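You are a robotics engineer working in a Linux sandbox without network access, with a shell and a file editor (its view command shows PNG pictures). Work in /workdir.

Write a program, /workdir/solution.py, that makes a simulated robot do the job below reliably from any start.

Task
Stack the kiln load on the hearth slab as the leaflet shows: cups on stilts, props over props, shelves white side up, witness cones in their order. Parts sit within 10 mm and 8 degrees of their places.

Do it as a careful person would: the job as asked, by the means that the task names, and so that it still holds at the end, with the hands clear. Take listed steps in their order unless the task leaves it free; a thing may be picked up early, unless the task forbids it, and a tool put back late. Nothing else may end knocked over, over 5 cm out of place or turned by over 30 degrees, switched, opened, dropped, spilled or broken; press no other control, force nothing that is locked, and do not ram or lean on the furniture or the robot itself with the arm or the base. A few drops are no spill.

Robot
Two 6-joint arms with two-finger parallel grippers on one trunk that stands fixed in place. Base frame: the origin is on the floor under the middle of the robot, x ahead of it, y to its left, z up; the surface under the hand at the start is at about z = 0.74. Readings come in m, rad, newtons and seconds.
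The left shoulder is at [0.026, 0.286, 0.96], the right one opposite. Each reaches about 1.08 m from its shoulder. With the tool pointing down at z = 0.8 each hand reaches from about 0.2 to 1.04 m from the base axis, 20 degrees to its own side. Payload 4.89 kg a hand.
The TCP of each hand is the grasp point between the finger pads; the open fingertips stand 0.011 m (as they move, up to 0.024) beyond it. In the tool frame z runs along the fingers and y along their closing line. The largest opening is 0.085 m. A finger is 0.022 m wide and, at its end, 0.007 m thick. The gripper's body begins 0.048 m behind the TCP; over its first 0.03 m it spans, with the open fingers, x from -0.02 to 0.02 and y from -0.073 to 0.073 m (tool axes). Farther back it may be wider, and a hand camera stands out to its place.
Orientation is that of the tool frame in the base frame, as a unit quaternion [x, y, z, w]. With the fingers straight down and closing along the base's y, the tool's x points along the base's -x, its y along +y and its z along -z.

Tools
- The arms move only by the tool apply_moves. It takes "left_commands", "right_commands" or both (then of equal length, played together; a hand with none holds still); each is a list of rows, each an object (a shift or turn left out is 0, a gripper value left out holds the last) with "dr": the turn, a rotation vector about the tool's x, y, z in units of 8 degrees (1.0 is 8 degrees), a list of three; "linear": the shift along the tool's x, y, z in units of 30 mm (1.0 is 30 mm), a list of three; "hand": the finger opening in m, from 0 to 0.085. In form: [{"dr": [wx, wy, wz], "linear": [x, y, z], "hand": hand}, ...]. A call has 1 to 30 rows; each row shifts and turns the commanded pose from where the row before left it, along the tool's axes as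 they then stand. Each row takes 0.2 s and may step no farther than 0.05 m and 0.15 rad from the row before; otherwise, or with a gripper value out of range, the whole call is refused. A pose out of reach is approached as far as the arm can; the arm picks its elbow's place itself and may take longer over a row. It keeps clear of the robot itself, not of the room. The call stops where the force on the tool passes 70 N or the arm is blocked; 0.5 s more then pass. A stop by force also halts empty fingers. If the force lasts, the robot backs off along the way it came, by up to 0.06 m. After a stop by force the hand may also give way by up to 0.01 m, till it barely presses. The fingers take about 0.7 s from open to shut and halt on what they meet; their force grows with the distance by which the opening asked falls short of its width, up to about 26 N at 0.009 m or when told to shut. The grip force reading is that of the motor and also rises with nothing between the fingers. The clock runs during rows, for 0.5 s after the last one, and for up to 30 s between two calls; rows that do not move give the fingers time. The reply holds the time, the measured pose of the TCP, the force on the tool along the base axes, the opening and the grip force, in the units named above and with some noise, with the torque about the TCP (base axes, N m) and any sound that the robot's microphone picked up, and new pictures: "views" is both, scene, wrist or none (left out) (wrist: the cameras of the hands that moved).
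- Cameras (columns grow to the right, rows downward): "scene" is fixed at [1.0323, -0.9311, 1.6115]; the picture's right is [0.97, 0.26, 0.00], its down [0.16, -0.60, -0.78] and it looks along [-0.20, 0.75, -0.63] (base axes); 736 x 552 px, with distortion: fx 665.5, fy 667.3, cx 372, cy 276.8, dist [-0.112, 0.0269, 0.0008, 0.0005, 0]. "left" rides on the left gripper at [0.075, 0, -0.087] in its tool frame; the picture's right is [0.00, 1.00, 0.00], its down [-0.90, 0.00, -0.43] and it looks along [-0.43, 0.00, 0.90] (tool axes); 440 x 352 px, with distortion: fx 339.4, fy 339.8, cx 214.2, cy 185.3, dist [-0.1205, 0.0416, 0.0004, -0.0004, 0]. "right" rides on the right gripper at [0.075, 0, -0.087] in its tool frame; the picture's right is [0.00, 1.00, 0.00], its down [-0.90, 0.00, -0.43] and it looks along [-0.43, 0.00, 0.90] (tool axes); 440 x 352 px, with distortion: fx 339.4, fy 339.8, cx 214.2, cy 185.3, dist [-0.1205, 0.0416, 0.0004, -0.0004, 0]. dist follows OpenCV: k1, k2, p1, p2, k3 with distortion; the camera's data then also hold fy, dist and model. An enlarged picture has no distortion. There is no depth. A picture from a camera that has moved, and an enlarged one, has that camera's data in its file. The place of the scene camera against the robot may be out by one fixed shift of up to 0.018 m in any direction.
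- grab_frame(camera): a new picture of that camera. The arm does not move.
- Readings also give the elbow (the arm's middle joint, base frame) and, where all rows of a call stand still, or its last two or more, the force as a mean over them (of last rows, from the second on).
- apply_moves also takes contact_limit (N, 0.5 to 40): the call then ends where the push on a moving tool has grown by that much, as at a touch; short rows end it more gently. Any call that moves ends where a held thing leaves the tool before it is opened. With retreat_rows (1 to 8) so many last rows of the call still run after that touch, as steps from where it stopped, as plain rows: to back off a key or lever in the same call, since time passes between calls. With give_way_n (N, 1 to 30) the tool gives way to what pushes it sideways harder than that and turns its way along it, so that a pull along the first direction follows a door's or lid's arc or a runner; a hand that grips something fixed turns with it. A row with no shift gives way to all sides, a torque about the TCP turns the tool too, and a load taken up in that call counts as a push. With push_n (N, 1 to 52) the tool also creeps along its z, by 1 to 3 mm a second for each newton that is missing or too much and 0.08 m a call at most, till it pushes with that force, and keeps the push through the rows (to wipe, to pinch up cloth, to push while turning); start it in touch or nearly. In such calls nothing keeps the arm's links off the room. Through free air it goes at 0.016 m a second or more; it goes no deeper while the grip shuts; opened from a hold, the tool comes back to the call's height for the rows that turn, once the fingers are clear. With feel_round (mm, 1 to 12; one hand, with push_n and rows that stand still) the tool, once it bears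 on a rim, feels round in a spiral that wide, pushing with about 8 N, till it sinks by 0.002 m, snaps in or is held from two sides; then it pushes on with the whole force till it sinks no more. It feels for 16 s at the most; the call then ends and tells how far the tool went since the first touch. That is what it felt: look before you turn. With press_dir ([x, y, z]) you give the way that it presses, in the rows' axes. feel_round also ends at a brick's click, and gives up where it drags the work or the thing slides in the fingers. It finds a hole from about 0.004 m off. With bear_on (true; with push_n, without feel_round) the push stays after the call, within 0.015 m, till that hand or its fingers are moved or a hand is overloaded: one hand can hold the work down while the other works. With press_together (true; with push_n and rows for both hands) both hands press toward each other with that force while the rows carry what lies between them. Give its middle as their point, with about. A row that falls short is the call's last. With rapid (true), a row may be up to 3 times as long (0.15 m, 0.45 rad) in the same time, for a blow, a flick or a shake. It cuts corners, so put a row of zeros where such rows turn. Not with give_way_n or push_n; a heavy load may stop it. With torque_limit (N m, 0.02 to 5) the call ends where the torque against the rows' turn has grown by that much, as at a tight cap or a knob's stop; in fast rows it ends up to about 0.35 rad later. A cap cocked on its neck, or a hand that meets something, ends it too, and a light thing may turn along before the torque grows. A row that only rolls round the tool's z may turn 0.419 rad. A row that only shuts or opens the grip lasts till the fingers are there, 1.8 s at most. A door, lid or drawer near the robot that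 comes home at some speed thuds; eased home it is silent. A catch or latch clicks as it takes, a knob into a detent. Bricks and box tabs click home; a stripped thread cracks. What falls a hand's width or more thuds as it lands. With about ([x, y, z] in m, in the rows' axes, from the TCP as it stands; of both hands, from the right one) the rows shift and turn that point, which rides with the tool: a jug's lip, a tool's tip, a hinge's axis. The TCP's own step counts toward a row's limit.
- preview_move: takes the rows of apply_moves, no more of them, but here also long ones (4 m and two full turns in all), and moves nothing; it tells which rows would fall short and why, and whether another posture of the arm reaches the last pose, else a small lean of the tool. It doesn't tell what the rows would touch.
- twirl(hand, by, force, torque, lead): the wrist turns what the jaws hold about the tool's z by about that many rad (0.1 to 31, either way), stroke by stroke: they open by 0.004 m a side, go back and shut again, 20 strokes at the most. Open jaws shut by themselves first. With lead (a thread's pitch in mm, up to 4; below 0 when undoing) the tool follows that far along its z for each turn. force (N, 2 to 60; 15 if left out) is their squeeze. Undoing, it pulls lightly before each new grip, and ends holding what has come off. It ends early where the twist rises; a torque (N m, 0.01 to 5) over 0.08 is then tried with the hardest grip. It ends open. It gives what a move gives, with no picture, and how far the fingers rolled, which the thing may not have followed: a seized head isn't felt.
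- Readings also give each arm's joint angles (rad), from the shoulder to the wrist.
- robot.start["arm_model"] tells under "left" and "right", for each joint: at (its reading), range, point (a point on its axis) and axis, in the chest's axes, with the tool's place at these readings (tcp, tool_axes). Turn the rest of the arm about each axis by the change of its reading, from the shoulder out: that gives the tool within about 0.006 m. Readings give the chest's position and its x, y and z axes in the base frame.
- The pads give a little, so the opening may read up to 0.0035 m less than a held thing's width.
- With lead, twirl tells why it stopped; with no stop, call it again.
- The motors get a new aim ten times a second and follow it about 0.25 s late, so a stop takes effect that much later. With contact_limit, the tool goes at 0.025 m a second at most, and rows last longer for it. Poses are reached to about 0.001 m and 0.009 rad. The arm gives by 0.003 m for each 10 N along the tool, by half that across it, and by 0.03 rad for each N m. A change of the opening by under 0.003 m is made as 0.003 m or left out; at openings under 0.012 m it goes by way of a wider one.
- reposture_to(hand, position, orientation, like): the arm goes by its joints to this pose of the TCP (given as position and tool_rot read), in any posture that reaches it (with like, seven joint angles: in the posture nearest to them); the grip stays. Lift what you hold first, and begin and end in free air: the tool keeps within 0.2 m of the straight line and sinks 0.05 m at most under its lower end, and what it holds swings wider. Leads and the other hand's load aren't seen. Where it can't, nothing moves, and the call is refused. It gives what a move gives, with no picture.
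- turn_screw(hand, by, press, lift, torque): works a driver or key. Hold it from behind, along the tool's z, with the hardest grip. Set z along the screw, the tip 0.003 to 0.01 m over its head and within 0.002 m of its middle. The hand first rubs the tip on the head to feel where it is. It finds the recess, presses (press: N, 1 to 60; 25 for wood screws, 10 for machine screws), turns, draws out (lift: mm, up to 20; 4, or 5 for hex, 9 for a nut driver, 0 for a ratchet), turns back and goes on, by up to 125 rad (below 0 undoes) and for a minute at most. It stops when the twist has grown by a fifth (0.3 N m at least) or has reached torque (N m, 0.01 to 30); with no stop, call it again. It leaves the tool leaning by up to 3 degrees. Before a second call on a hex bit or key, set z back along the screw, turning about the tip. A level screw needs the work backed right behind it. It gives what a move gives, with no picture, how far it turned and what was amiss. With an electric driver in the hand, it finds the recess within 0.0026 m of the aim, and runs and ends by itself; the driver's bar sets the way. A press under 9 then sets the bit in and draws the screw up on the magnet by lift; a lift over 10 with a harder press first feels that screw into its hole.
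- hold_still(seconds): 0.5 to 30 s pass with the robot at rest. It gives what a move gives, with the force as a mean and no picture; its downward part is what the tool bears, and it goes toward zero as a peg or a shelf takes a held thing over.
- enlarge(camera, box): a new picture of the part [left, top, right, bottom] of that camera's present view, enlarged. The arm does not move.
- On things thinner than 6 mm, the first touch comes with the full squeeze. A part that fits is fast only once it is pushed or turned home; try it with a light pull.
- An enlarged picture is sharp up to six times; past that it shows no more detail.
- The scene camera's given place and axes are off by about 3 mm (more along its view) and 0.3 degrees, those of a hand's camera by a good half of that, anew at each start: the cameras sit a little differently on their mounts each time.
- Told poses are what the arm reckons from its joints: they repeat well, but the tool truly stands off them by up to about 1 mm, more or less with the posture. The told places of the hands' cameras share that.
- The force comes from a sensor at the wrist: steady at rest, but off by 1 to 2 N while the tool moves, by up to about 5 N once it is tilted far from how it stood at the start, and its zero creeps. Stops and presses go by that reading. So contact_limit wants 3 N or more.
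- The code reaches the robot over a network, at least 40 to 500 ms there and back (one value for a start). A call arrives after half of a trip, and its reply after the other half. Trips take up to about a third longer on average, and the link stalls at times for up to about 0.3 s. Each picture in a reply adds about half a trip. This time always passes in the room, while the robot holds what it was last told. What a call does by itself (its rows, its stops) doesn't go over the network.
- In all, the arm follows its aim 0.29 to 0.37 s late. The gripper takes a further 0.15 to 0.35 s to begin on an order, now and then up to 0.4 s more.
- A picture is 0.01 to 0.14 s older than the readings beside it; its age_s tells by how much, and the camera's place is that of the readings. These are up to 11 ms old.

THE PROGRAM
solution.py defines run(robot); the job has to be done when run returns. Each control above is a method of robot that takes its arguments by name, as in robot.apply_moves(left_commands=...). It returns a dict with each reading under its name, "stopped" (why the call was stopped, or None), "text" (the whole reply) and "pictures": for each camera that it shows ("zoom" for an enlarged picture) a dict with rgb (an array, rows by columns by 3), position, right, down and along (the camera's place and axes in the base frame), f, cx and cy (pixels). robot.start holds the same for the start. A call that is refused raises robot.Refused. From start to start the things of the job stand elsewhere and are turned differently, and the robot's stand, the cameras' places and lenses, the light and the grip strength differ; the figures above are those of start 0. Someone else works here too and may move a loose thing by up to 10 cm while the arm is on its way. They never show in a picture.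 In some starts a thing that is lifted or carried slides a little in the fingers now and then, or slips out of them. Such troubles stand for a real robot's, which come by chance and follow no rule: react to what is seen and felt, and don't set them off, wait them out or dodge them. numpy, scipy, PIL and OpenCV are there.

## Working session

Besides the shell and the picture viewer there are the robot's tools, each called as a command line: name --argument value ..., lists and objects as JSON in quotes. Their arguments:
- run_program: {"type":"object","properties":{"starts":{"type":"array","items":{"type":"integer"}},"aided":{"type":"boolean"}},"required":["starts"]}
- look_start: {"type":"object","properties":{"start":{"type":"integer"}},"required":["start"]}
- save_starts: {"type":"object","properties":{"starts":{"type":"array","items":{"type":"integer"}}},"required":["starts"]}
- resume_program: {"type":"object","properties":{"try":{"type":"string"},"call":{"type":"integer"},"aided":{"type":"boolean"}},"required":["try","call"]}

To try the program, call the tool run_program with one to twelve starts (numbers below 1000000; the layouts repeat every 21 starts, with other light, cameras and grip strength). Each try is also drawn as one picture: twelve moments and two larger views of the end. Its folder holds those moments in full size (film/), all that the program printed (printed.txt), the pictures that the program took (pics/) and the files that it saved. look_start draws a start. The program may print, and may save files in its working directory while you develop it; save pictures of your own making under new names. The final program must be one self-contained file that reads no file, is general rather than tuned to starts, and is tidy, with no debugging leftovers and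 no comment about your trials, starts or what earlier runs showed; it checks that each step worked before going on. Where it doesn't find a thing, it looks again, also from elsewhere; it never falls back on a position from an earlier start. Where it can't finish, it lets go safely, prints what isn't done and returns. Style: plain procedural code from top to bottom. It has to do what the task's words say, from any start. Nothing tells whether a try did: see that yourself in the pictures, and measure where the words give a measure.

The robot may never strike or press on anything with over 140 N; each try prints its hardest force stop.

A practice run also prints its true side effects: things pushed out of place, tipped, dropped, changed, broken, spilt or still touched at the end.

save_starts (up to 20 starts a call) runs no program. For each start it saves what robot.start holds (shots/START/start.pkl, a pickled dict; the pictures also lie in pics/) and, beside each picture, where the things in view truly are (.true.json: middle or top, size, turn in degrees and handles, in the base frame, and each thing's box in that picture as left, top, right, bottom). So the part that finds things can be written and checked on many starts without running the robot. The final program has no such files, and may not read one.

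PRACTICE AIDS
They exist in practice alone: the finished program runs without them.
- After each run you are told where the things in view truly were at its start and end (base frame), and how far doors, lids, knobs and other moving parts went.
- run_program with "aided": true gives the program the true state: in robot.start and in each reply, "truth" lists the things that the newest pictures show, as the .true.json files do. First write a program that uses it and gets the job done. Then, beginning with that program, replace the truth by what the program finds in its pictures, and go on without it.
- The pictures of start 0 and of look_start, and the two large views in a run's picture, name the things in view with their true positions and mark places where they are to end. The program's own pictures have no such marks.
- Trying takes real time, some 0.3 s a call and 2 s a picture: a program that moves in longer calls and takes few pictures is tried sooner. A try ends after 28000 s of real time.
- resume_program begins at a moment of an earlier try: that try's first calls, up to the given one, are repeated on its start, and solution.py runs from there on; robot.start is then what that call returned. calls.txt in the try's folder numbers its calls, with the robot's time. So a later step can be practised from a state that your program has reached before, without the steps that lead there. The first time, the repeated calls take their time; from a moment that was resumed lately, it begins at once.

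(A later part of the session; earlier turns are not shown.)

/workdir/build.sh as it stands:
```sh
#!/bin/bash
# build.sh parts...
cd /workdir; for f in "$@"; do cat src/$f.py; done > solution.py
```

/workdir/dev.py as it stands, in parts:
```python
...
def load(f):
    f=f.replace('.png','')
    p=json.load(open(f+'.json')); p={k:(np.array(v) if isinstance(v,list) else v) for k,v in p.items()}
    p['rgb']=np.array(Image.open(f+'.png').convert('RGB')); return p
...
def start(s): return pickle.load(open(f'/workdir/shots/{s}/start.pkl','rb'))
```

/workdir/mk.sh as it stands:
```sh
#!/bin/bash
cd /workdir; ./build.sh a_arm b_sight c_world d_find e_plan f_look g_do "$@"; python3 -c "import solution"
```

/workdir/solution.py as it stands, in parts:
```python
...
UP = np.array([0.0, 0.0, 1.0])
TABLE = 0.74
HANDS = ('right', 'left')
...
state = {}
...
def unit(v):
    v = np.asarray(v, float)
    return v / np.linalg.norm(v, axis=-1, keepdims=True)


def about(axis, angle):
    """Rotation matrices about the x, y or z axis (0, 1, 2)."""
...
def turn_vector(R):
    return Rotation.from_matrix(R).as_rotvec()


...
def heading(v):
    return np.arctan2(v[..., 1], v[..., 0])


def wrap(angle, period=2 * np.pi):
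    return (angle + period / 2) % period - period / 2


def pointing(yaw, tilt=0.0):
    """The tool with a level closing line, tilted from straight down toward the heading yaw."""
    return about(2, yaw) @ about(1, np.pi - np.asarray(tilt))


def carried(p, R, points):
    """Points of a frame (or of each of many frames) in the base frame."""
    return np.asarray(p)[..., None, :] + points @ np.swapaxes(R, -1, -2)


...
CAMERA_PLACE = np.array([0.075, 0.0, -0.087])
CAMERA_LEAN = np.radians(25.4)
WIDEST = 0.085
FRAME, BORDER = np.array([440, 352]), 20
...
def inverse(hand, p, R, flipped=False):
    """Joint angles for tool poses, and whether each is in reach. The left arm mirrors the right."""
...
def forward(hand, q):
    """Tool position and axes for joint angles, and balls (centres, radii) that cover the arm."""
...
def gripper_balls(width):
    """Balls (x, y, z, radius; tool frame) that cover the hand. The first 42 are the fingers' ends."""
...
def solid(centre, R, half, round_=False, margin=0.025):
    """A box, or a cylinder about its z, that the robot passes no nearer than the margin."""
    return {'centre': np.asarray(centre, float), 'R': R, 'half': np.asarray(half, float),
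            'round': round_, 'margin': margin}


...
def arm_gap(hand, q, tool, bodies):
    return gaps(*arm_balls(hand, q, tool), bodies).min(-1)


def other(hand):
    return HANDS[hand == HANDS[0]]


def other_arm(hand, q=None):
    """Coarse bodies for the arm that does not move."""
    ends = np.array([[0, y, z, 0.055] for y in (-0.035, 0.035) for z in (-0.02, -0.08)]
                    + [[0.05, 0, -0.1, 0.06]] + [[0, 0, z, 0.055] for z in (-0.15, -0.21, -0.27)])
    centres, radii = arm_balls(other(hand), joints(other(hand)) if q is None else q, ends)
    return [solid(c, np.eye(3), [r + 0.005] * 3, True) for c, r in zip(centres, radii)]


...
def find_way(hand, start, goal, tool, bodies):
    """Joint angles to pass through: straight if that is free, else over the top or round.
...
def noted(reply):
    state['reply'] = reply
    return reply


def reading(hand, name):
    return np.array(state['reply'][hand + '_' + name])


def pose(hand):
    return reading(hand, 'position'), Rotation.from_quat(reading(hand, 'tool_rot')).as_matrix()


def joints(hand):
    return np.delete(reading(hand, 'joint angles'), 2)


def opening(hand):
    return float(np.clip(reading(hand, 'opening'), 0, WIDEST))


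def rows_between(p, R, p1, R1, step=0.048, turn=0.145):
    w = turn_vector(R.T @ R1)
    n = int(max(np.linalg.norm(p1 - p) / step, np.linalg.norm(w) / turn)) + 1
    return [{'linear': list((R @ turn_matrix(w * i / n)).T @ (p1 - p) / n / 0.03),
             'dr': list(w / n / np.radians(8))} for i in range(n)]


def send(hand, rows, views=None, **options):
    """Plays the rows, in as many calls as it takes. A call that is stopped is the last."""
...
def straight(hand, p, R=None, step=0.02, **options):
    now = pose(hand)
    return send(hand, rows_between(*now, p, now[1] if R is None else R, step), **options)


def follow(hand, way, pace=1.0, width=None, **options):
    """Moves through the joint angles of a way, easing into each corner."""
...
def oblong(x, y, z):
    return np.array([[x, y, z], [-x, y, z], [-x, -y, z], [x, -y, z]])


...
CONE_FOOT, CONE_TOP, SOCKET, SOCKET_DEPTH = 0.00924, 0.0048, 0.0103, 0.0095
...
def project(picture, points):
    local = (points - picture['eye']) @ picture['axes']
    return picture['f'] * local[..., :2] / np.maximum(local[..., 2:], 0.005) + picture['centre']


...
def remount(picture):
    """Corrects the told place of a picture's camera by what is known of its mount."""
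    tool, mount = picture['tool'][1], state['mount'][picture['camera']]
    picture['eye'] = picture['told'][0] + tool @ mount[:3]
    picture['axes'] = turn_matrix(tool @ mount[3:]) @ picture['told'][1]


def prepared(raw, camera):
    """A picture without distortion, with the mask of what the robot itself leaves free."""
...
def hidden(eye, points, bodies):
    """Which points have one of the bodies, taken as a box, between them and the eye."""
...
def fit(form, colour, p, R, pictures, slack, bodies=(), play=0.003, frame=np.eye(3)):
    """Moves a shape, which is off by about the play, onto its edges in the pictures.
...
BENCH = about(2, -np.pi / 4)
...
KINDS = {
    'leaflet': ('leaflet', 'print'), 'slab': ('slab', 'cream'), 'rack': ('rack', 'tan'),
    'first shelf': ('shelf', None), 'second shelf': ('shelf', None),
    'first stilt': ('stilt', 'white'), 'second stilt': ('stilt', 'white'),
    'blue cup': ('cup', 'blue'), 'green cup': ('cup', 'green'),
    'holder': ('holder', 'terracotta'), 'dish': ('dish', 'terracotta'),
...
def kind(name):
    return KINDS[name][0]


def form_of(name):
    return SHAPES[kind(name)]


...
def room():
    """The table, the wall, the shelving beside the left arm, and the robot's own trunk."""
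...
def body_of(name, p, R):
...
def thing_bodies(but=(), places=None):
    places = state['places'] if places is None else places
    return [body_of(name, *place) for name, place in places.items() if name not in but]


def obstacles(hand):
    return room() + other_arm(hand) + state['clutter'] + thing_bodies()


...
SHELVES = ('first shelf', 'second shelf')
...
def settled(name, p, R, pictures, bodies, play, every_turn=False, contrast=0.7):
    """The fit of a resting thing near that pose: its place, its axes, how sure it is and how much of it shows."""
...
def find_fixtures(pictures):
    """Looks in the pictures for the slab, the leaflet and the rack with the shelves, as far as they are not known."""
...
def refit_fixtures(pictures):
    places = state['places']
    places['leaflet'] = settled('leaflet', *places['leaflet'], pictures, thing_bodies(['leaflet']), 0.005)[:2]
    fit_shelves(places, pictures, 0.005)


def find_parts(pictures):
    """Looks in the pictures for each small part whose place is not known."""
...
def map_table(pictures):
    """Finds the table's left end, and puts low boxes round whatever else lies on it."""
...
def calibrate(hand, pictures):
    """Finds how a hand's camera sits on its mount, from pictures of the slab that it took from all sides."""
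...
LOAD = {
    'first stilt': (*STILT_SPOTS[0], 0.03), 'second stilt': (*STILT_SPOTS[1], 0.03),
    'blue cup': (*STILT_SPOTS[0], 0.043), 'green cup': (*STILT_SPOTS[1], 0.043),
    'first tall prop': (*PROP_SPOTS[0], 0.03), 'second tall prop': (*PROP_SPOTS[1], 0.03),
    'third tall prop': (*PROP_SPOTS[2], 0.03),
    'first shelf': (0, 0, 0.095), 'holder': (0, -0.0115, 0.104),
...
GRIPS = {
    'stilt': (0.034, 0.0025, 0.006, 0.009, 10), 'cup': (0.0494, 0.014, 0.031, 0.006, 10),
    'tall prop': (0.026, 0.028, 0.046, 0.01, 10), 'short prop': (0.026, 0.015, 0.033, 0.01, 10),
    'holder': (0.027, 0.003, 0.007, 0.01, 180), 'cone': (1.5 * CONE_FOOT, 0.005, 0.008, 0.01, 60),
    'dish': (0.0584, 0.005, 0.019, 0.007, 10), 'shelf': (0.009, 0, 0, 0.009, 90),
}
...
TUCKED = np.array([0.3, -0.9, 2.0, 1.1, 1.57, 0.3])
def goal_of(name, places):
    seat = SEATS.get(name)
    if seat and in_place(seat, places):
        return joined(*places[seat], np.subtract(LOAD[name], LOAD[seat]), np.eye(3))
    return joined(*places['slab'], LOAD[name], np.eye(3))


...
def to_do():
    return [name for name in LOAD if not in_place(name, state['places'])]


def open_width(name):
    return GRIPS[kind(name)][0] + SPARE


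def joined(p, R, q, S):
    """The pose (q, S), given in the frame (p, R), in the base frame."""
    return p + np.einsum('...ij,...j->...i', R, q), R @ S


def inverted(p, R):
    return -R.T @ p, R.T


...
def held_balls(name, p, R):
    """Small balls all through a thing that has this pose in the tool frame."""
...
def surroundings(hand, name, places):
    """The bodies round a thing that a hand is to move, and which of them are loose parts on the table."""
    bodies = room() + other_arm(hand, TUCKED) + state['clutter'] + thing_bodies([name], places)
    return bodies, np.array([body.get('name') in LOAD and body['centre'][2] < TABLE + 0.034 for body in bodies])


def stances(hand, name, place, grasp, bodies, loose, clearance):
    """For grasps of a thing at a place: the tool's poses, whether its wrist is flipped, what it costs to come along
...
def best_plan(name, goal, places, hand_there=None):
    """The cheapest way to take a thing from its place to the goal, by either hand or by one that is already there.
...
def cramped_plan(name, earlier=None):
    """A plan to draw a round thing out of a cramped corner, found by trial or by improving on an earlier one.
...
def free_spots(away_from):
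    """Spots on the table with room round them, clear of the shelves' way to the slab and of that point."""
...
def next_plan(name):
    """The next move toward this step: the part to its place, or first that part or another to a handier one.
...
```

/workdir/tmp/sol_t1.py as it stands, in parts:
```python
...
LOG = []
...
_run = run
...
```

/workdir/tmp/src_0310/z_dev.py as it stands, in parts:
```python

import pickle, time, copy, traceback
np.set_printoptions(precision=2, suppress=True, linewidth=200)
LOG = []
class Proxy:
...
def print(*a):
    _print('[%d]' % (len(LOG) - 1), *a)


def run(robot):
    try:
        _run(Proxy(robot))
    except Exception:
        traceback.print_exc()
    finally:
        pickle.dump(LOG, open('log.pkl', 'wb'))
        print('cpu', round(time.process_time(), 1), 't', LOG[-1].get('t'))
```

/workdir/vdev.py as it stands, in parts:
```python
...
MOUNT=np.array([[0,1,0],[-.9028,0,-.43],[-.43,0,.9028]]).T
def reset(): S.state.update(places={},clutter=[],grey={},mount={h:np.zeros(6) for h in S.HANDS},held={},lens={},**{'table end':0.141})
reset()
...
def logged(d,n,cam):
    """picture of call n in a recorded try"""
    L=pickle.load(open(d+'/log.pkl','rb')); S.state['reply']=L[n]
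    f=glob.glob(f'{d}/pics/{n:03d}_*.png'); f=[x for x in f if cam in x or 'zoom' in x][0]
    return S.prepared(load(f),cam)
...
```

```bash
cd /workdir; cat > src/f_look.py <<'E'


# ---------------------------------------------------------------- getting about

# The arm's joints on either side of the wrist's stretched-out posture, with the fingers level and inward.
CROSSING = {'right': np.array([0.0, 0.45, 1.5, 1.95 - np.pi / 2, 0.3, np.pi / 2]),
            'left': np.array([0.35, 0.45, 1.5, 1.95 - np.pi / 2, 0.3, np.pi / 2])}


def checked(reply):
    if reply['stopped']:
        raise RuntimeError('a move was stopped: %s' % reply['stopped'])
    return reply


def hand_balls(hand, width=0.0):
    """Balls that cover a hand, opened at least this wide, and what it holds."""
    balls = gripper_balls(max(width, opening(hand)))
    return np.concatenate([balls, held_balls(*state['held'][hand])]) if hand in state['held'] else balls


def cross(hand):
    """Passes the stretched-out posture of the wrist, which rows cannot."""
    q = CROSSING[hand] * [1, 1, 1, 1, np.sign(joints(hand)[4]), np.sign(joints(hand)[5])]
    travel(hand, q)
    q[4] = -q[4]
    p, R = forward(hand, q)[:2]
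    checked(noted(state['robot'].reposture_to(hand=hand, position=list(p), like=list(np.insert(q, 2, 0)),
                                              orientation=list(Rotation.from_matrix(R).as_quat()))))


def travel(hand, q, width=None, **options):
    """Takes an arm to these joint angles by a free way, and sets its opening to the width."""
    if q[4] * joints(hand)[4] < 0:
        cross(hand)
    way = find_way(hand, joints(hand), q, hand_balls(hand, width or 0.0), obstacles(hand))
    if way is None:
        raise RuntimeError('the %s arm has no free way' % hand)
    return checked(follow(hand, way, 0.7 if hand in state['held'] else 1.0, width, **options))


def shift_to(hand, p, R=None, step=0.01, **options):
    return checked(straight(hand, p, R, step, **options))


def backed_off(hand, stance, direction, least, width=0.0):
    """Joint angles at least that far from a stance, and as far as it takes to be well clear of everything."""
    p, R, flipped = stance
    q, ok = inverse(hand, p + np.arange(least, 0.115, 0.01)[:, None] * direction, R, flipped)
    q = q[:max(1, np.argmin(np.r_[ok, False]))]
    return q[np.argmax(np.minimum(arm_gap(hand, q, hand_balls(hand, width), obstacles(hand)), 0.018))]


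def back_off(hand, direction, least, **options):
    q = backed_off(hand, (*pose(hand), joints(hand)[4] < 0), direction, least)
    return shift_to(hand, forward(hand, q)[0], **options)


def park(hand):
    if np.abs(joints(hand) - TUCKED).max() > 0.05:
        travel(hand, TUCKED)


# ---------------------------------------------------------------- looking

# What the first pictures look at (bench frame), from how far, how steeply, and toward which heading.
SURVEY = [((0.85, 0.42, 0.74), 0.48, 65, 30), ((0.89, 0.66, 0.83), 0.42, 50, 45), ((0.8, 0.66, 0.83), 0.42, 60, 15),
          ((0.55, 0.78, 0.87), 0.58, 42, 45), ((0.56, 0.66, 0.74), 0.42, 70, 45), ((0.29, 0.69, 0.74), 0.45, 65, 60),
          ((0.3, 0.45, 0.74), 0.48, 70, 45), ((0.55, 0.4, 0.74), 0.48, 70, 45)]
# Where small and large things may stand while their places are not known.
LOW_ZONE = solid(BENCH @ [0.6, 0.53, 0.76], BENCH, [0.48, 0.41, 0.06])
HIGH_ZONES = [solid(BENCH @ [0.62, 0.82, 0.88], BENCH, [0.3, 0.12, 0.16]),
              solid(BENCH @ [0.85, 0.62, 0.82], BENCH, [0.15, 0.2, 0.1])]


def picture_of(hand):
    """The view of a hand's camera, from the last reply if that has one."""
    if hand not in state['reply'].get('pictures', {}):
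        noted(state['robot'].grab_frame(camera=hand))
    return prepared(state['reply']['pictures'][hand], hand)


def enlarged(hand, points):
    """A new, enlarged picture of the part of a hand's view that shows these points."""
    lens = state['lens'][hand]
    pixels = project(lens, carried(*lens['tool'], carried(*inverted(*pose(hand)), points))) - BORDER
    half = FRAME / 2 * np.clip(((1.1 * np.ptp(pixels, axis=0) + 24) / FRAME).max(), 0.17, 0.99)
    middle = np.clip((pixels.min(0) + pixels.max(0)) / 2, half, FRAME - half)
    reply = state['robot'].enlarge(camera=hand, box=[int(v) for v in np.r_[middle - half, middle + half]])
    return prepared(reply['pictures']['zoom'], hand)


def viewpoints(hand, target, away, slope, bearing, but=()):
    """Joint angles from which the hand's camera sees the target, about that steeply and toward that heading."""
    yaw, tilt = (a.ravel() for a in np.meshgrid(np.radians(np.arange(0, 360, 15)), np.radians(np.arange(-50, 41, 5))))
    R = pointing(yaw, tilt)
    sight = R @ about(1, 0.08 - CAMERA_LEAN) @ UP
    q, ok = inverse(hand, target - away * sight - R @ CAMERA_PLACE, R)
    ok &= (q[:, 2] > 0.35) & ~hidden(target, target - away * sight, thing_bodies(but))
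    wanted = about(2, np.radians(bearing)) @ about(1, np.radians(90 + slope)) @ UP
    cost = 3 * np.linalg.norm(sight - wanted, axis=1) + 0.5 * np.abs(wrap(yaw - np.radians(bearing)))
    bodies = obstacles(hand)
    for k in np.argsort(cost):
        if ok[k] and arm_gap(hand, q[k], gripper_balls(WIDEST), bodies) > 0.03:
            yield q[k]


def view(hand, target, away, slope, bearing, but=KINDS):
    """Takes the hand's camera to where it sees the target. Gives a list of that one picture, or an empty one."""
    if joints(hand)[4] < 0:
        cross(hand)
    for q in islice(viewpoints(hand, target, away, slope, bearing, but), 6):
        if find_way(hand, joints(hand), q, gripper_balls(WIDEST), obstacles(hand)):
            travel(hand, q, WIDEST, views='wrist')
            return [picture_of(hand)]
    return []


def survey(attempt):
    """Pictures from all over the table, from other places at each attempt."""
    side = (0, 1, -1)[attempt % 3]
    park('left')
    return [picture for target, away, slope, bearing in SURVEY
            for picture in view('right', BENCH @ np.add(target, [0.05 * side, 0.04 * side, 0]), away, slope, bearing + 25 * side)]


def unseen():
    return [name for name in KINDS if name not in state['places'] and name not in held_names()]


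def held_names():
    return [name for name, *_ in state['held'].values()]


def get_to_know():
    """Finds the things on the table and how the cameras sit. Till then the arms keep high above it."""
    state['unknown'], pictures, close = [LOW_ZONE] + HIGH_ZONES, [], []
    for attempt in range(3):
        pictures += survey(attempt)
        find_fixtures(pictures)
        if all(name in state['places'] for name in ('slab', 'leaflet', 'rack')):
            break
    else:
        raise RuntimeError('the slab, the leaflet or the rack was not found')
    state['unknown'] = [LOW_ZONE]
    for hand in HANDS[::-1]:
        park(other(hand))
        middle = state['places']['slab'][0] + 0.03 * UP
        close = [picture for bearing in (20, 110, 200, -70) for picture in view(hand, middle, 0.3, 65, bearing)]
        state['places']['slab'] = calibrate(hand, close)
    for picture in pictures:
        remount(picture)
    refit_fixtures(pictures)
    pictures += close
    for attempt in (1, 2, 3):
        find_parts(pictures)
        if not unseen() or attempt == 3:
            break
        pictures += survey(attempt)
    map_table(pictures)
    state['unknown'] = []


def look_for():
    """Looks for the parts whose places are not known: round where they were last, then all over the table."""
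    state['unknown'], pictures = [LOW_ZONE], []
    park('left')
    for attempt in range(4):
        if attempt < 2:
            pictures += [picture for bearing in ((15, 75), (-45, 135))[attempt]
                         for picture in view('right', state['last seen'], 0.36, 70 - 5 * attempt, bearing)]
        else:
            pictures = pictures[:4] + survey(attempt + 1)
        find_parts(pictures)
        print('   looked', attempt, unseen())  #D
        if not unseen():
            break
    state['unknown'] = []
E
cat > src/g_do.py <<'E'


# ---------------------------------------------------------------- measuring from close by

IN_HAND = np.array([0.006, 0.0003, 0.006, 0.003, 0.15, 0.003])
SHELF_IN_HAND = np.array([0.01, 0.002, 0.01, 0.05, 0.15, 0.05])
SHELF_AT_REST = np.array([0.004, 0.004, 0.002, 0.02, 0.02, 0.04])


def forget(name, why):
    state['last seen'] = state['places'].pop(name)[0]
    raise RuntimeError('the %s %s' % (name, why))


def look_closely(hand, name):
    """Measures where a thing in front of the hand's camera stands. Tells whether it is there."""
    picture, bodies = picture_of(hand), thing_bodies([name])
    p, R = state['places'][name]
    if name in SHELVES:
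        p, R, quality, _ = fit(form_of(name), None, p, R, [picture], SHELF_AT_REST, bodies, 0.004)
    else:
        p, R, quality, _ = settled(name, p, R, [picture], bodies, 0.004, contrast=0.25)
        if kind(name) in ('cone', 'stilt', 'holder') and quality > 0.3:
            zoom = enlarged(hand, carried(p, R, form_of(name)['rough']))
            p, R, quality, _ = settled(name, p, R, [zoom], bodies, 0.001, every_turn=True, contrast=0.25)
    print('  look %.2f' % quality, (p - state['places'][name][0]) * 1000, np.degrees(turn_vector(R @ state['places'][name][1].T)))  #D
    if quality > 0.4:
        state['places'][name] = (p, R)
    return quality > 0.4


def look_at_held(hand):
    """Measures whether the thing has slid in the fingers."""
    name, *grip = state['held'][hand]
    tool = pose(hand)
    p, R = joined(*tool, *grip)
    if name in SHELVES:
        pictures, slack = view(other(hand), p, 0.36, 55, -10, ()), SHELF_IN_HAND
    else:
        picture = picture_of(hand)
        pictures, slack = [dict(picture, free=picture['inside'])], IN_HAND
    at, axes, quality, _ = fit(form_of(name), KINDS[name][1], p, R, pictures, slack, (), 0.005, tool[1])
    slid = np.linalg.norm(at - p) > 0.0025 or np.linalg.norm(turn_vector(axes @ R.T)) > 0.05
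    print('  held %.2f' % quality, slid, (at - p) @ tool[1] * 1000, np.degrees(turn_vector(axes @ R.T)) @ tool[1], 'open %.1f' % (1000 * opening(hand)))  #D
    if quality > 0.4 and (slid or name in SHELVES):
        state['held'][hand] = (name, *joined(*inverted(*tool), at, axes))


# ---------------------------------------------------------------- taking

def set_grip(hand, width):
    return send(hand, [{'hand': float(np.clip(width, 0, WIDEST))}] + [{}] * 4)


def grips(hand, name):
    """Whether the fingers stand as they do round this thing."""
    width, _, _, squeeze, _ = GRIPS[kind(name)]
    return width - squeeze + 0.0015 < opening(hand) < width + 0.003


def approach(plan):
    """Goes to where the hand sees the thing from close by, and gives the plan for where it truly stands."""
    name, hand = plan['name'], plan['hand']
    park(other(hand))
    for _ in range(3):
        travel(hand, backed_off(hand, plan['stance'], plan['back'], 0.07, plan['width']), plan['width'], views='wrist')
        if not look_closely(hand, name):
            forget(name, 'is not where it was')
        earlier = plan
        plan = cramped_plan(name, plan) if 'trial' in plan else best_plan(name, plan['goal'], state['places'], hand)
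        if plan['blockers'] or plan['cost'] == np.inf:
            raise RuntimeError('the way to the %s is not free' % name)
        if max(np.abs(a - b).max() / limit for a, b, limit in zip(plan['stance'], earlier['stance'], (0.012, 0.15))) < 1:
            break
    else:
        travel(hand, backed_off(hand, plan['stance'], plan['back'], 0.07, plan['width']), plan['width'])
    return plan


def take(plan):
    name, hand, (p, R, _) = plan['name'], plan['hand'], plan['stance']
    width, _, _, squeeze, _ = GRIPS[kind(name)]
    shift_to(hand, p + 0.055 * plan['back'], R)
    shift_to(hand, p, R, 0.005, contact_limit=8)
    missed_by = (p - pose(hand)[0]) @ R * [1, 0, 1]
    set_grip(hand, width - squeeze)
    print('  grip %.1f %.1f' % (1000 * opening(hand), reading(hand, 'grip_force')), (pose(hand)[0] - p) @ R * 1000)  #D
    if not grips(hand, name):
        set_grip(hand, plan['width'])
        raise RuntimeError('the fingers missed the ' + name)
    at, axes = inverted(*plan['grasp'])
    state['held'][hand] = (name, at + missed_by, axes)
    del state['places'][name]
    if 'trial' in plan:
        shift_to(hand, p + 0.006 * UP, R, 0.003)
        shift_to(hand, p + 0.006 * UP + 0.055 * plan['back'], R, 0.005)
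        back_off(hand, plan['back'], 0.04)
    else:
        back_off(hand, UP, 0.02)


# ---------------------------------------------------------------- setting down

def stance_for(hand, goal):
    """The best pose of the tool that puts the held thing at the goal, or None where there is no room for any."""
    name, *grip = state['held'][hand]
    folds = form_of(name)['folds'] or 36
    grasp = joined(0, about(2, 2 * np.pi * np.arange(folds) / folds), *inverted(*grip))
    p, R, flipped, cost, blocked = stances(hand, name, goal, grasp, *surroundings(hand, name, state['places']), 0.001)
    cost = np.where(blocked.any(-1), np.inf, cost + 0.4 * np.linalg.norm(R - pose(hand)[1], axis=(1, 2)))
    return (p[cost.argmin()], R[cost.argmin()], flipped) if cost.min() < np.inf else None


def resting_place(hand):
    """A free place on the table for the held thing."""
    for spot, turn in product(islice(free_spots(pose(hand)[0]), 12), (0.0, np.pi / 2, np.pi, -np.pi / 2)):
        if stance_for(hand, (spot, about(2, turn))):
            return spot, about(2, turn)
    raise RuntimeError('there is no room to put the %s down' % state['held'][hand][0])


def downward(hand, millimetres):
    return [{'linear': list(pose(hand)[1].T @ -UP / 30)}] * millimetres


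def touch_down(hand, p, R):
    """Lowers the tool through that pose till the held thing touches. Gives how far above the pose that was."""
    shift_to(hand, p + 0.02 * UP, R)
    if not straight(hand, p + 0.004 * UP, R, 0.004, contact_limit=6)['stopped']:
        send(hand, downward(hand, 10), contact_limit=3)
    still_holding(hand)
    return pose(hand)[0][2] - p[2]


def still_holding(hand):
    if not grips(hand, state['held'][hand][0]):
        raise RuntimeError('the %s has left the fingers' % state['held'][hand][0])


def line_up(hand, p, R):
    """Brings the tool to just above that pose. It ends on small steps straight down, which it follows best."""
    lead = np.zeros(3)
    for _ in range(5):
        checked(send(hand, rows_between(*pose(hand), p + lead + 0.0045 * UP, R, 0.003) + [{}] + downward(hand, 3)))
        miss = (p - pose(hand)[0]) * [1, 1, 0]
        print('   line', miss * 1000, (pose(hand)[0] - p)[2] * 1000, np.degrees(turn_vector(R @ pose(hand)[1].T)))  #D
        if np.linalg.norm(miss) < 0.0002:
            break
        lead += 0.6 * miss


def sight_on_rim(hand, level):
    """Measures the holder and the held cone in one picture, and gives the tool's pose that has it over its socket.

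    With the tool at that level the cone's foot is as high as the holder's top, so the two are measured alike.
    """
    name, *grip = state['held'][hand]
    tool, top = pose(hand), form_of('holder')['height']
    p, R = joined(*tool, *grip)
    holder = state['places']['holder']
    zoom = enlarged(hand, np.concatenate([carried(p, R, form_of(name)['rough']), carried(*holder, oblong(0.03, 0.0135, top))]))
    others = [body_of(name, p, R)] + thing_bodies(['holder'])
    *holder, sure, _ = fit(form_of('holder'), 'terracotta', *holder, [zoom], np.array([0.003, 0.003, 0.001, 0.003, 0.003, 0.05]), others, 0.002)
    p[2] = holder[0][2] + top + tool[0][2] - level
    p, R, quality, _ = fit(form_of(name), KINDS[name][1], p, R, [dict(zoom, free=zoom['inside'])],
                           np.array([0.004, 0.002, 0.0, 0.05, 0.05, 0.05]), (), 0.002)
    socket = joined(*holder, np.r_[np.subtract(LOAD[name], LOAD['holder'])[:2], top], np.eye(3))
    turns = socket[1] @ about(2, np.radians([0, 120, 240]))
    turn = turns[np.einsum('nij,ij->n', turns, R).argmax()] @ R.T
    print('   rim %.2f %.2f' % (sure, quality), 'holder', (holder[0] - state['places']['holder'][0]) * 1000, 'cone', (p - joined(*tool, *grip)[0]) * 1000, 'to go', (socket[0] - p) * 1000, np.degrees(turn_vector(turn)))  #D
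    if min(sure, quality) < 0.3:
        raise RuntimeError('the %s does not show over its socket' % name)
    state['held'][hand] = (name, *joined(*inverted(*tool), p, R))
    return socket[0] + turn @ (tool[0] - p), turn @ tool[1]


def insert(hand, p, R):
    """Sets a cone on the rim beside its socket, measures it there, and lowers it in."""
    rim = p + SOCKET_DEPTH * UP + 0.0035 * unit(R[:, 0] * [1, 1, 0])
    if not -0.0045 < touch_down(hand, rim, R) < 0.008:
        raise RuntimeError('the cone did not meet the holder')
    level = pose(hand)[0][2]
    print('   level', (level - rim[2]) * 1000)  #D
    for _ in range(6):
        p, R = sight_on_rim(hand, level)
        shift_to(hand, pose(hand)[0] + 0.003 * UP)
        line_up(hand, p, R)
        send(hand, downward(hand, 8), contact_limit=3)
        still_holding(hand)
        print('   sunk', (p - pose(hand)[0]) * 1000, reading(hand, 'force'))  #D
        if p[2] - pose(hand)[0][2] > 0.0028:
            return
    raise RuntimeError('the cone does not go into its socket')


def let_go(hand, level):
    """Opens the fingers round a thing that rests at that level, and draws them back."""
    name, *grip = state['held'].pop(hand)
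    p, R = joined(*pose(hand), *grip)
    state['places'][name] = (np.r_[p[:2], level], about(2, heading(R[:, 0])))
    set_grip(hand, open_width(name))
    back_off(hand, -pose(hand)[1][:, 2], 0.06, views='wrist')


def set_down(hand, goal):
    name = state['held'][hand][0]
    for look in (True, False):
        stance = stance_for(hand, goal)
        if stance is None:
            raise RuntimeError('the hand has no room to set the %s down' % name)
        if look:
            travel(hand, backed_off(hand, stance, UP, 0.025), views=None if name in SHELVES else 'wrist')
            look_at_held(hand)
        elif np.abs(stance[1] - pose(hand)[1]).max() > 0.2:
            travel(hand, backed_off(hand, stance, UP, 0.025))
    if kind(name) == 'cone' and goal[0][2] > TABLE:
        insert(hand, *stance[:2])
    else:
        high = touch_down(hand, *stance[:2])
        print('  down %.1f' % (high * 1000), (pose(hand)[0] - stance[0])[:2] * 1000, reading(hand, 'force'))  #D
        if not -0.005 < high < 0.008:
            raise RuntimeError('the %s did not come to rest where it should' % name)
    let_go(hand, goal[0][2])
    if not look_closely(other(hand) if name in SHELVES else hand, name):
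        forget(name, 'does not stand where it was set down')
    print('  off', (state['places'][name][0] - goal[0]) @ goal[1] * 1000, np.degrees(heading((goal[1].T @ state['places'][name][1])[:, 0])).round(1))  #D


# ---------------------------------------------------------------- the job

def get_clear():
    """After a trouble: notes what has left the fingers, and takes both hands off whatever is near them."""
    state['unknown'] = []
    for hand in HANDS:
        if hand in state['held'] and not grips(hand, state['held'][hand][0]):
            state['last seen'] = np.r_[pose(hand)[0][:2], TABLE]
            del state['held'][hand]
        if arm_gap(hand, joints(hand), hand_balls(hand), obstacles(hand)) < 0.015:
            back_off(hand, UP if hand in state['held'] else -pose(hand)[1][:, 2], 0.02)


def advance(name, setbacks):
    """One move toward the step that sets this part in its place."""
    for hand in list(state['held']):
        goal = goal_of(name, state['places'])
        direct = state['held'][hand][0] == name and (setbacks < 3 or name in SHELVES) and stance_for(hand, goal)
        return set_down(hand, goal if direct else resting_place(hand))
    if unseen():
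        look_for()
    if unseen():
        raise RuntimeError('the %s was not found' % unseen()[0])
    if name == to_do()[0]:
        plan = next_plan(name)
        print(plan['name'], plan['hand'], '%.1f' % plan['cost'], 'tilt %.0f' % np.degrees(np.arccos(-plan['stance'][1][2, 2] * 0.99999)), 'aside' if not plan['goal'] or plan['goal'][0][2] < 0.75 else '', plan.get('gaps', ''))  #D
        plan = approach(plan)
        take(plan)
        set_down(plan['hand'], plan['goal'] or resting_place(plan['hand']))


def attempt(action, *arguments):
    """Runs an action, and tells whether it went through."""
    try:
        action(*arguments)
        return True
    except (RuntimeError, state['robot'].Refused) as trouble:
        print('Trouble:', trouble)
        return False


def run(robot):
    state.update({'robot': robot, 'places': {}, 'held': {}, 'clutter': [], 'unknown': [], 'grey': {}, 'lens': {},
                  'mount': {hand: np.zeros(6) for hand in HANDS}, 'table end': 0.2, 'last seen': BENCH @ [0.6, 0.5, TABLE]})
    noted(robot.start)
    if attempt(get_to_know):
        stack()


def stack():
    setbacks, moves = dict.fromkeys(LOAD, 0), 0
    while to_do() and moves < 70 and max(setbacks.values()) < 6:
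        name, moves = to_do()[0], moves + 1
        if not attempt(advance, name, setbacks[name]):
            setbacks[name] += 1
            attempt(get_clear)
    for hand in HANDS:
        attempt(park, hand)
    print('Not done: ' + ', '.join(to_do()) if to_do() else 'The load is stacked.')
E
python3 - <<'E'
def sub(f,a,b):
    s=open('src/'+f+'.py').read(); assert s.count(a)==1,(f,a,s.count(a)); open('src/'+f+'.py','w').write(s.replace(a,b))
sub('c_world',"room() + other_arm(hand) + state['clutter'] + thing_bodies()","room() + other_arm(hand) + state['clutter'] + state['unknown'] + thing_bodies()")
sub('z_dev','''        pickle.dump(LOG, open('log.pkl', 'wb'))''','''        pickle.dump(LOG, open('log.pkl', 'wb'))''')
sub('z_dev','precision=2','precision=1')
sub('z_dev','''        _run(Proxy(robot))
''','''        if robot.start['t'] > 1 and RESUME:
            state.update(pickle.loads(zlib.decompress(base64.b64decode(RESUME))), robot=Proxy(robot))
            noted(robot.start)
            stack()
        else:
            _run(Proxy(robot))
''')
sub('z_dev','import pickle, time, copy, traceback','import pickle, time, copy, traceback, zlib, base64\nRESUME = None')
E
cat > res.sh <<'E'
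#!/bin/bash
# res.sh run call : builds a solution that resumes with the state logged at that call
cd /workdir; ./mk.sh z_dev; python3 - "$@" <<'P'
import sys,pickle,zlib,base64,glob
d=glob.glob('/workdir/runs/%s*'%sys.argv[1])[0]; L=pickle.load(open(d+'/log.pkl','rb')); st=L[min(int(sys.argv[2])+1,len(L)-1)]['state']
st.setdefault('unknown',[]); st.setdefault('lens',{}); st.setdefault('table end',0.141); st.setdefault('last seen',st['places']['slab'][0])
s=open('solution.py').read().replace('RESUME = None','RESUME = %r'%base64.b64encode(zlib.compress(pickle.dumps(st,2))).decode())
open('solution.py','w').write(s); print(d,list(st['held']),len(st['places']))
P
E
chmod +x res.sh; sed -i "s/held={},lens={},/held={},lens={},unknown=[],/" vdev.py; grep -n "holder\|cone" runs/026_start1/printed.txt | head -20; sed -n 140,150p runs/026_start1/calls.txt
```

```text
67:[130] holder left 1.9084331444082376 [] tilt 0.2562347291645337
68:[134]    look holder 1.04 [-0.38  0.84  0.29] [-0.   -0.    0.01]
69:[138]    grip holder 0.0266 38.0 [-0.01  0.25 -0.  ]
70:[140]    held holder 0.9 [ 0.38 -0.05  0.96] [-0.   -0.35  0.19] [-0.4 -0.9 -1.2] [ 0.13 -0.07  0.  ]
72:[143]    down holder True [-0.41 -0.35  0.8 ] [-0.5 -0.5  0.9]
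73:[146]    look holder 1.04 [-0.    0.27  0.97] [ 0.    0.   -0.18]
75:[146] yellow cone right 1.5159856501516873 [] tilt 24.001286850222414
76:[149]    look yellow cone 1.0 [-0.55  1.1   1.01] [ 0.   -0.    3.24]
77:[153]    grip yellow cone 0.0137 36.4 [ 0.38 -0.1   0.22]
78:[155]    held yellow cone 0.85 [ 1.97  0.03 -0.47] [ 0.07 -0.43  0.03] [ 0.2 -1.1  0.8] [0.17 0.05 0.04]
80:[158]    down yellow cone True [-0.68  0.58  3.22] [ 0.5 -0.7  2.1]
81:[160]    look yellow cone 0.06 [-0.58 -0.56 -0.04] [-0.   -0.   -0.47]
83:[160] pink cone right 2.329315531917942 [] tilt 12.0026952528657
84:[162]    look pink cone 0.84 [-0.63  0.78 -0.77] [  0.    -0.   121.73]
85:[166]    grip pink cone 0.0137 33.4 [-0.07  0.37  0.09]
86:[169]    held pink cone 0.89 [-3.2   0.82  2.21] [-0.03  1.01  0.03] [ 0.  -0.6  0.8] [ 0.12 -0.01  0.  ]
88:[172]    down pink cone True [1.02 0.13 9.98] [ 0.3 -1.2  3.4]
89:[174]    look pink cone 0.06 [ 3.05 -0.67  0.04] [ 0.  -0.  -1.6]
91:[174] purple cone right 2.2041122458989717 [] tilt 12.00269525682235
92:[176]    look purple cone 0.83 [ 1.09  0.92 -1.05] [ -0.     0.   119.97]
140 471.7 s apply_moves
141 473.2 s apply_moves
142 475.2 s apply_moves
143 477.7 s apply_moves
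144 480.2 s apply_moves
145 482.5 s apply_moves
146 483.2 s enlarge
147 490.0 s apply_moves
148 495.8 s apply_moves
149 496.4 s enlarge
150 498.3 s apply_moves
```

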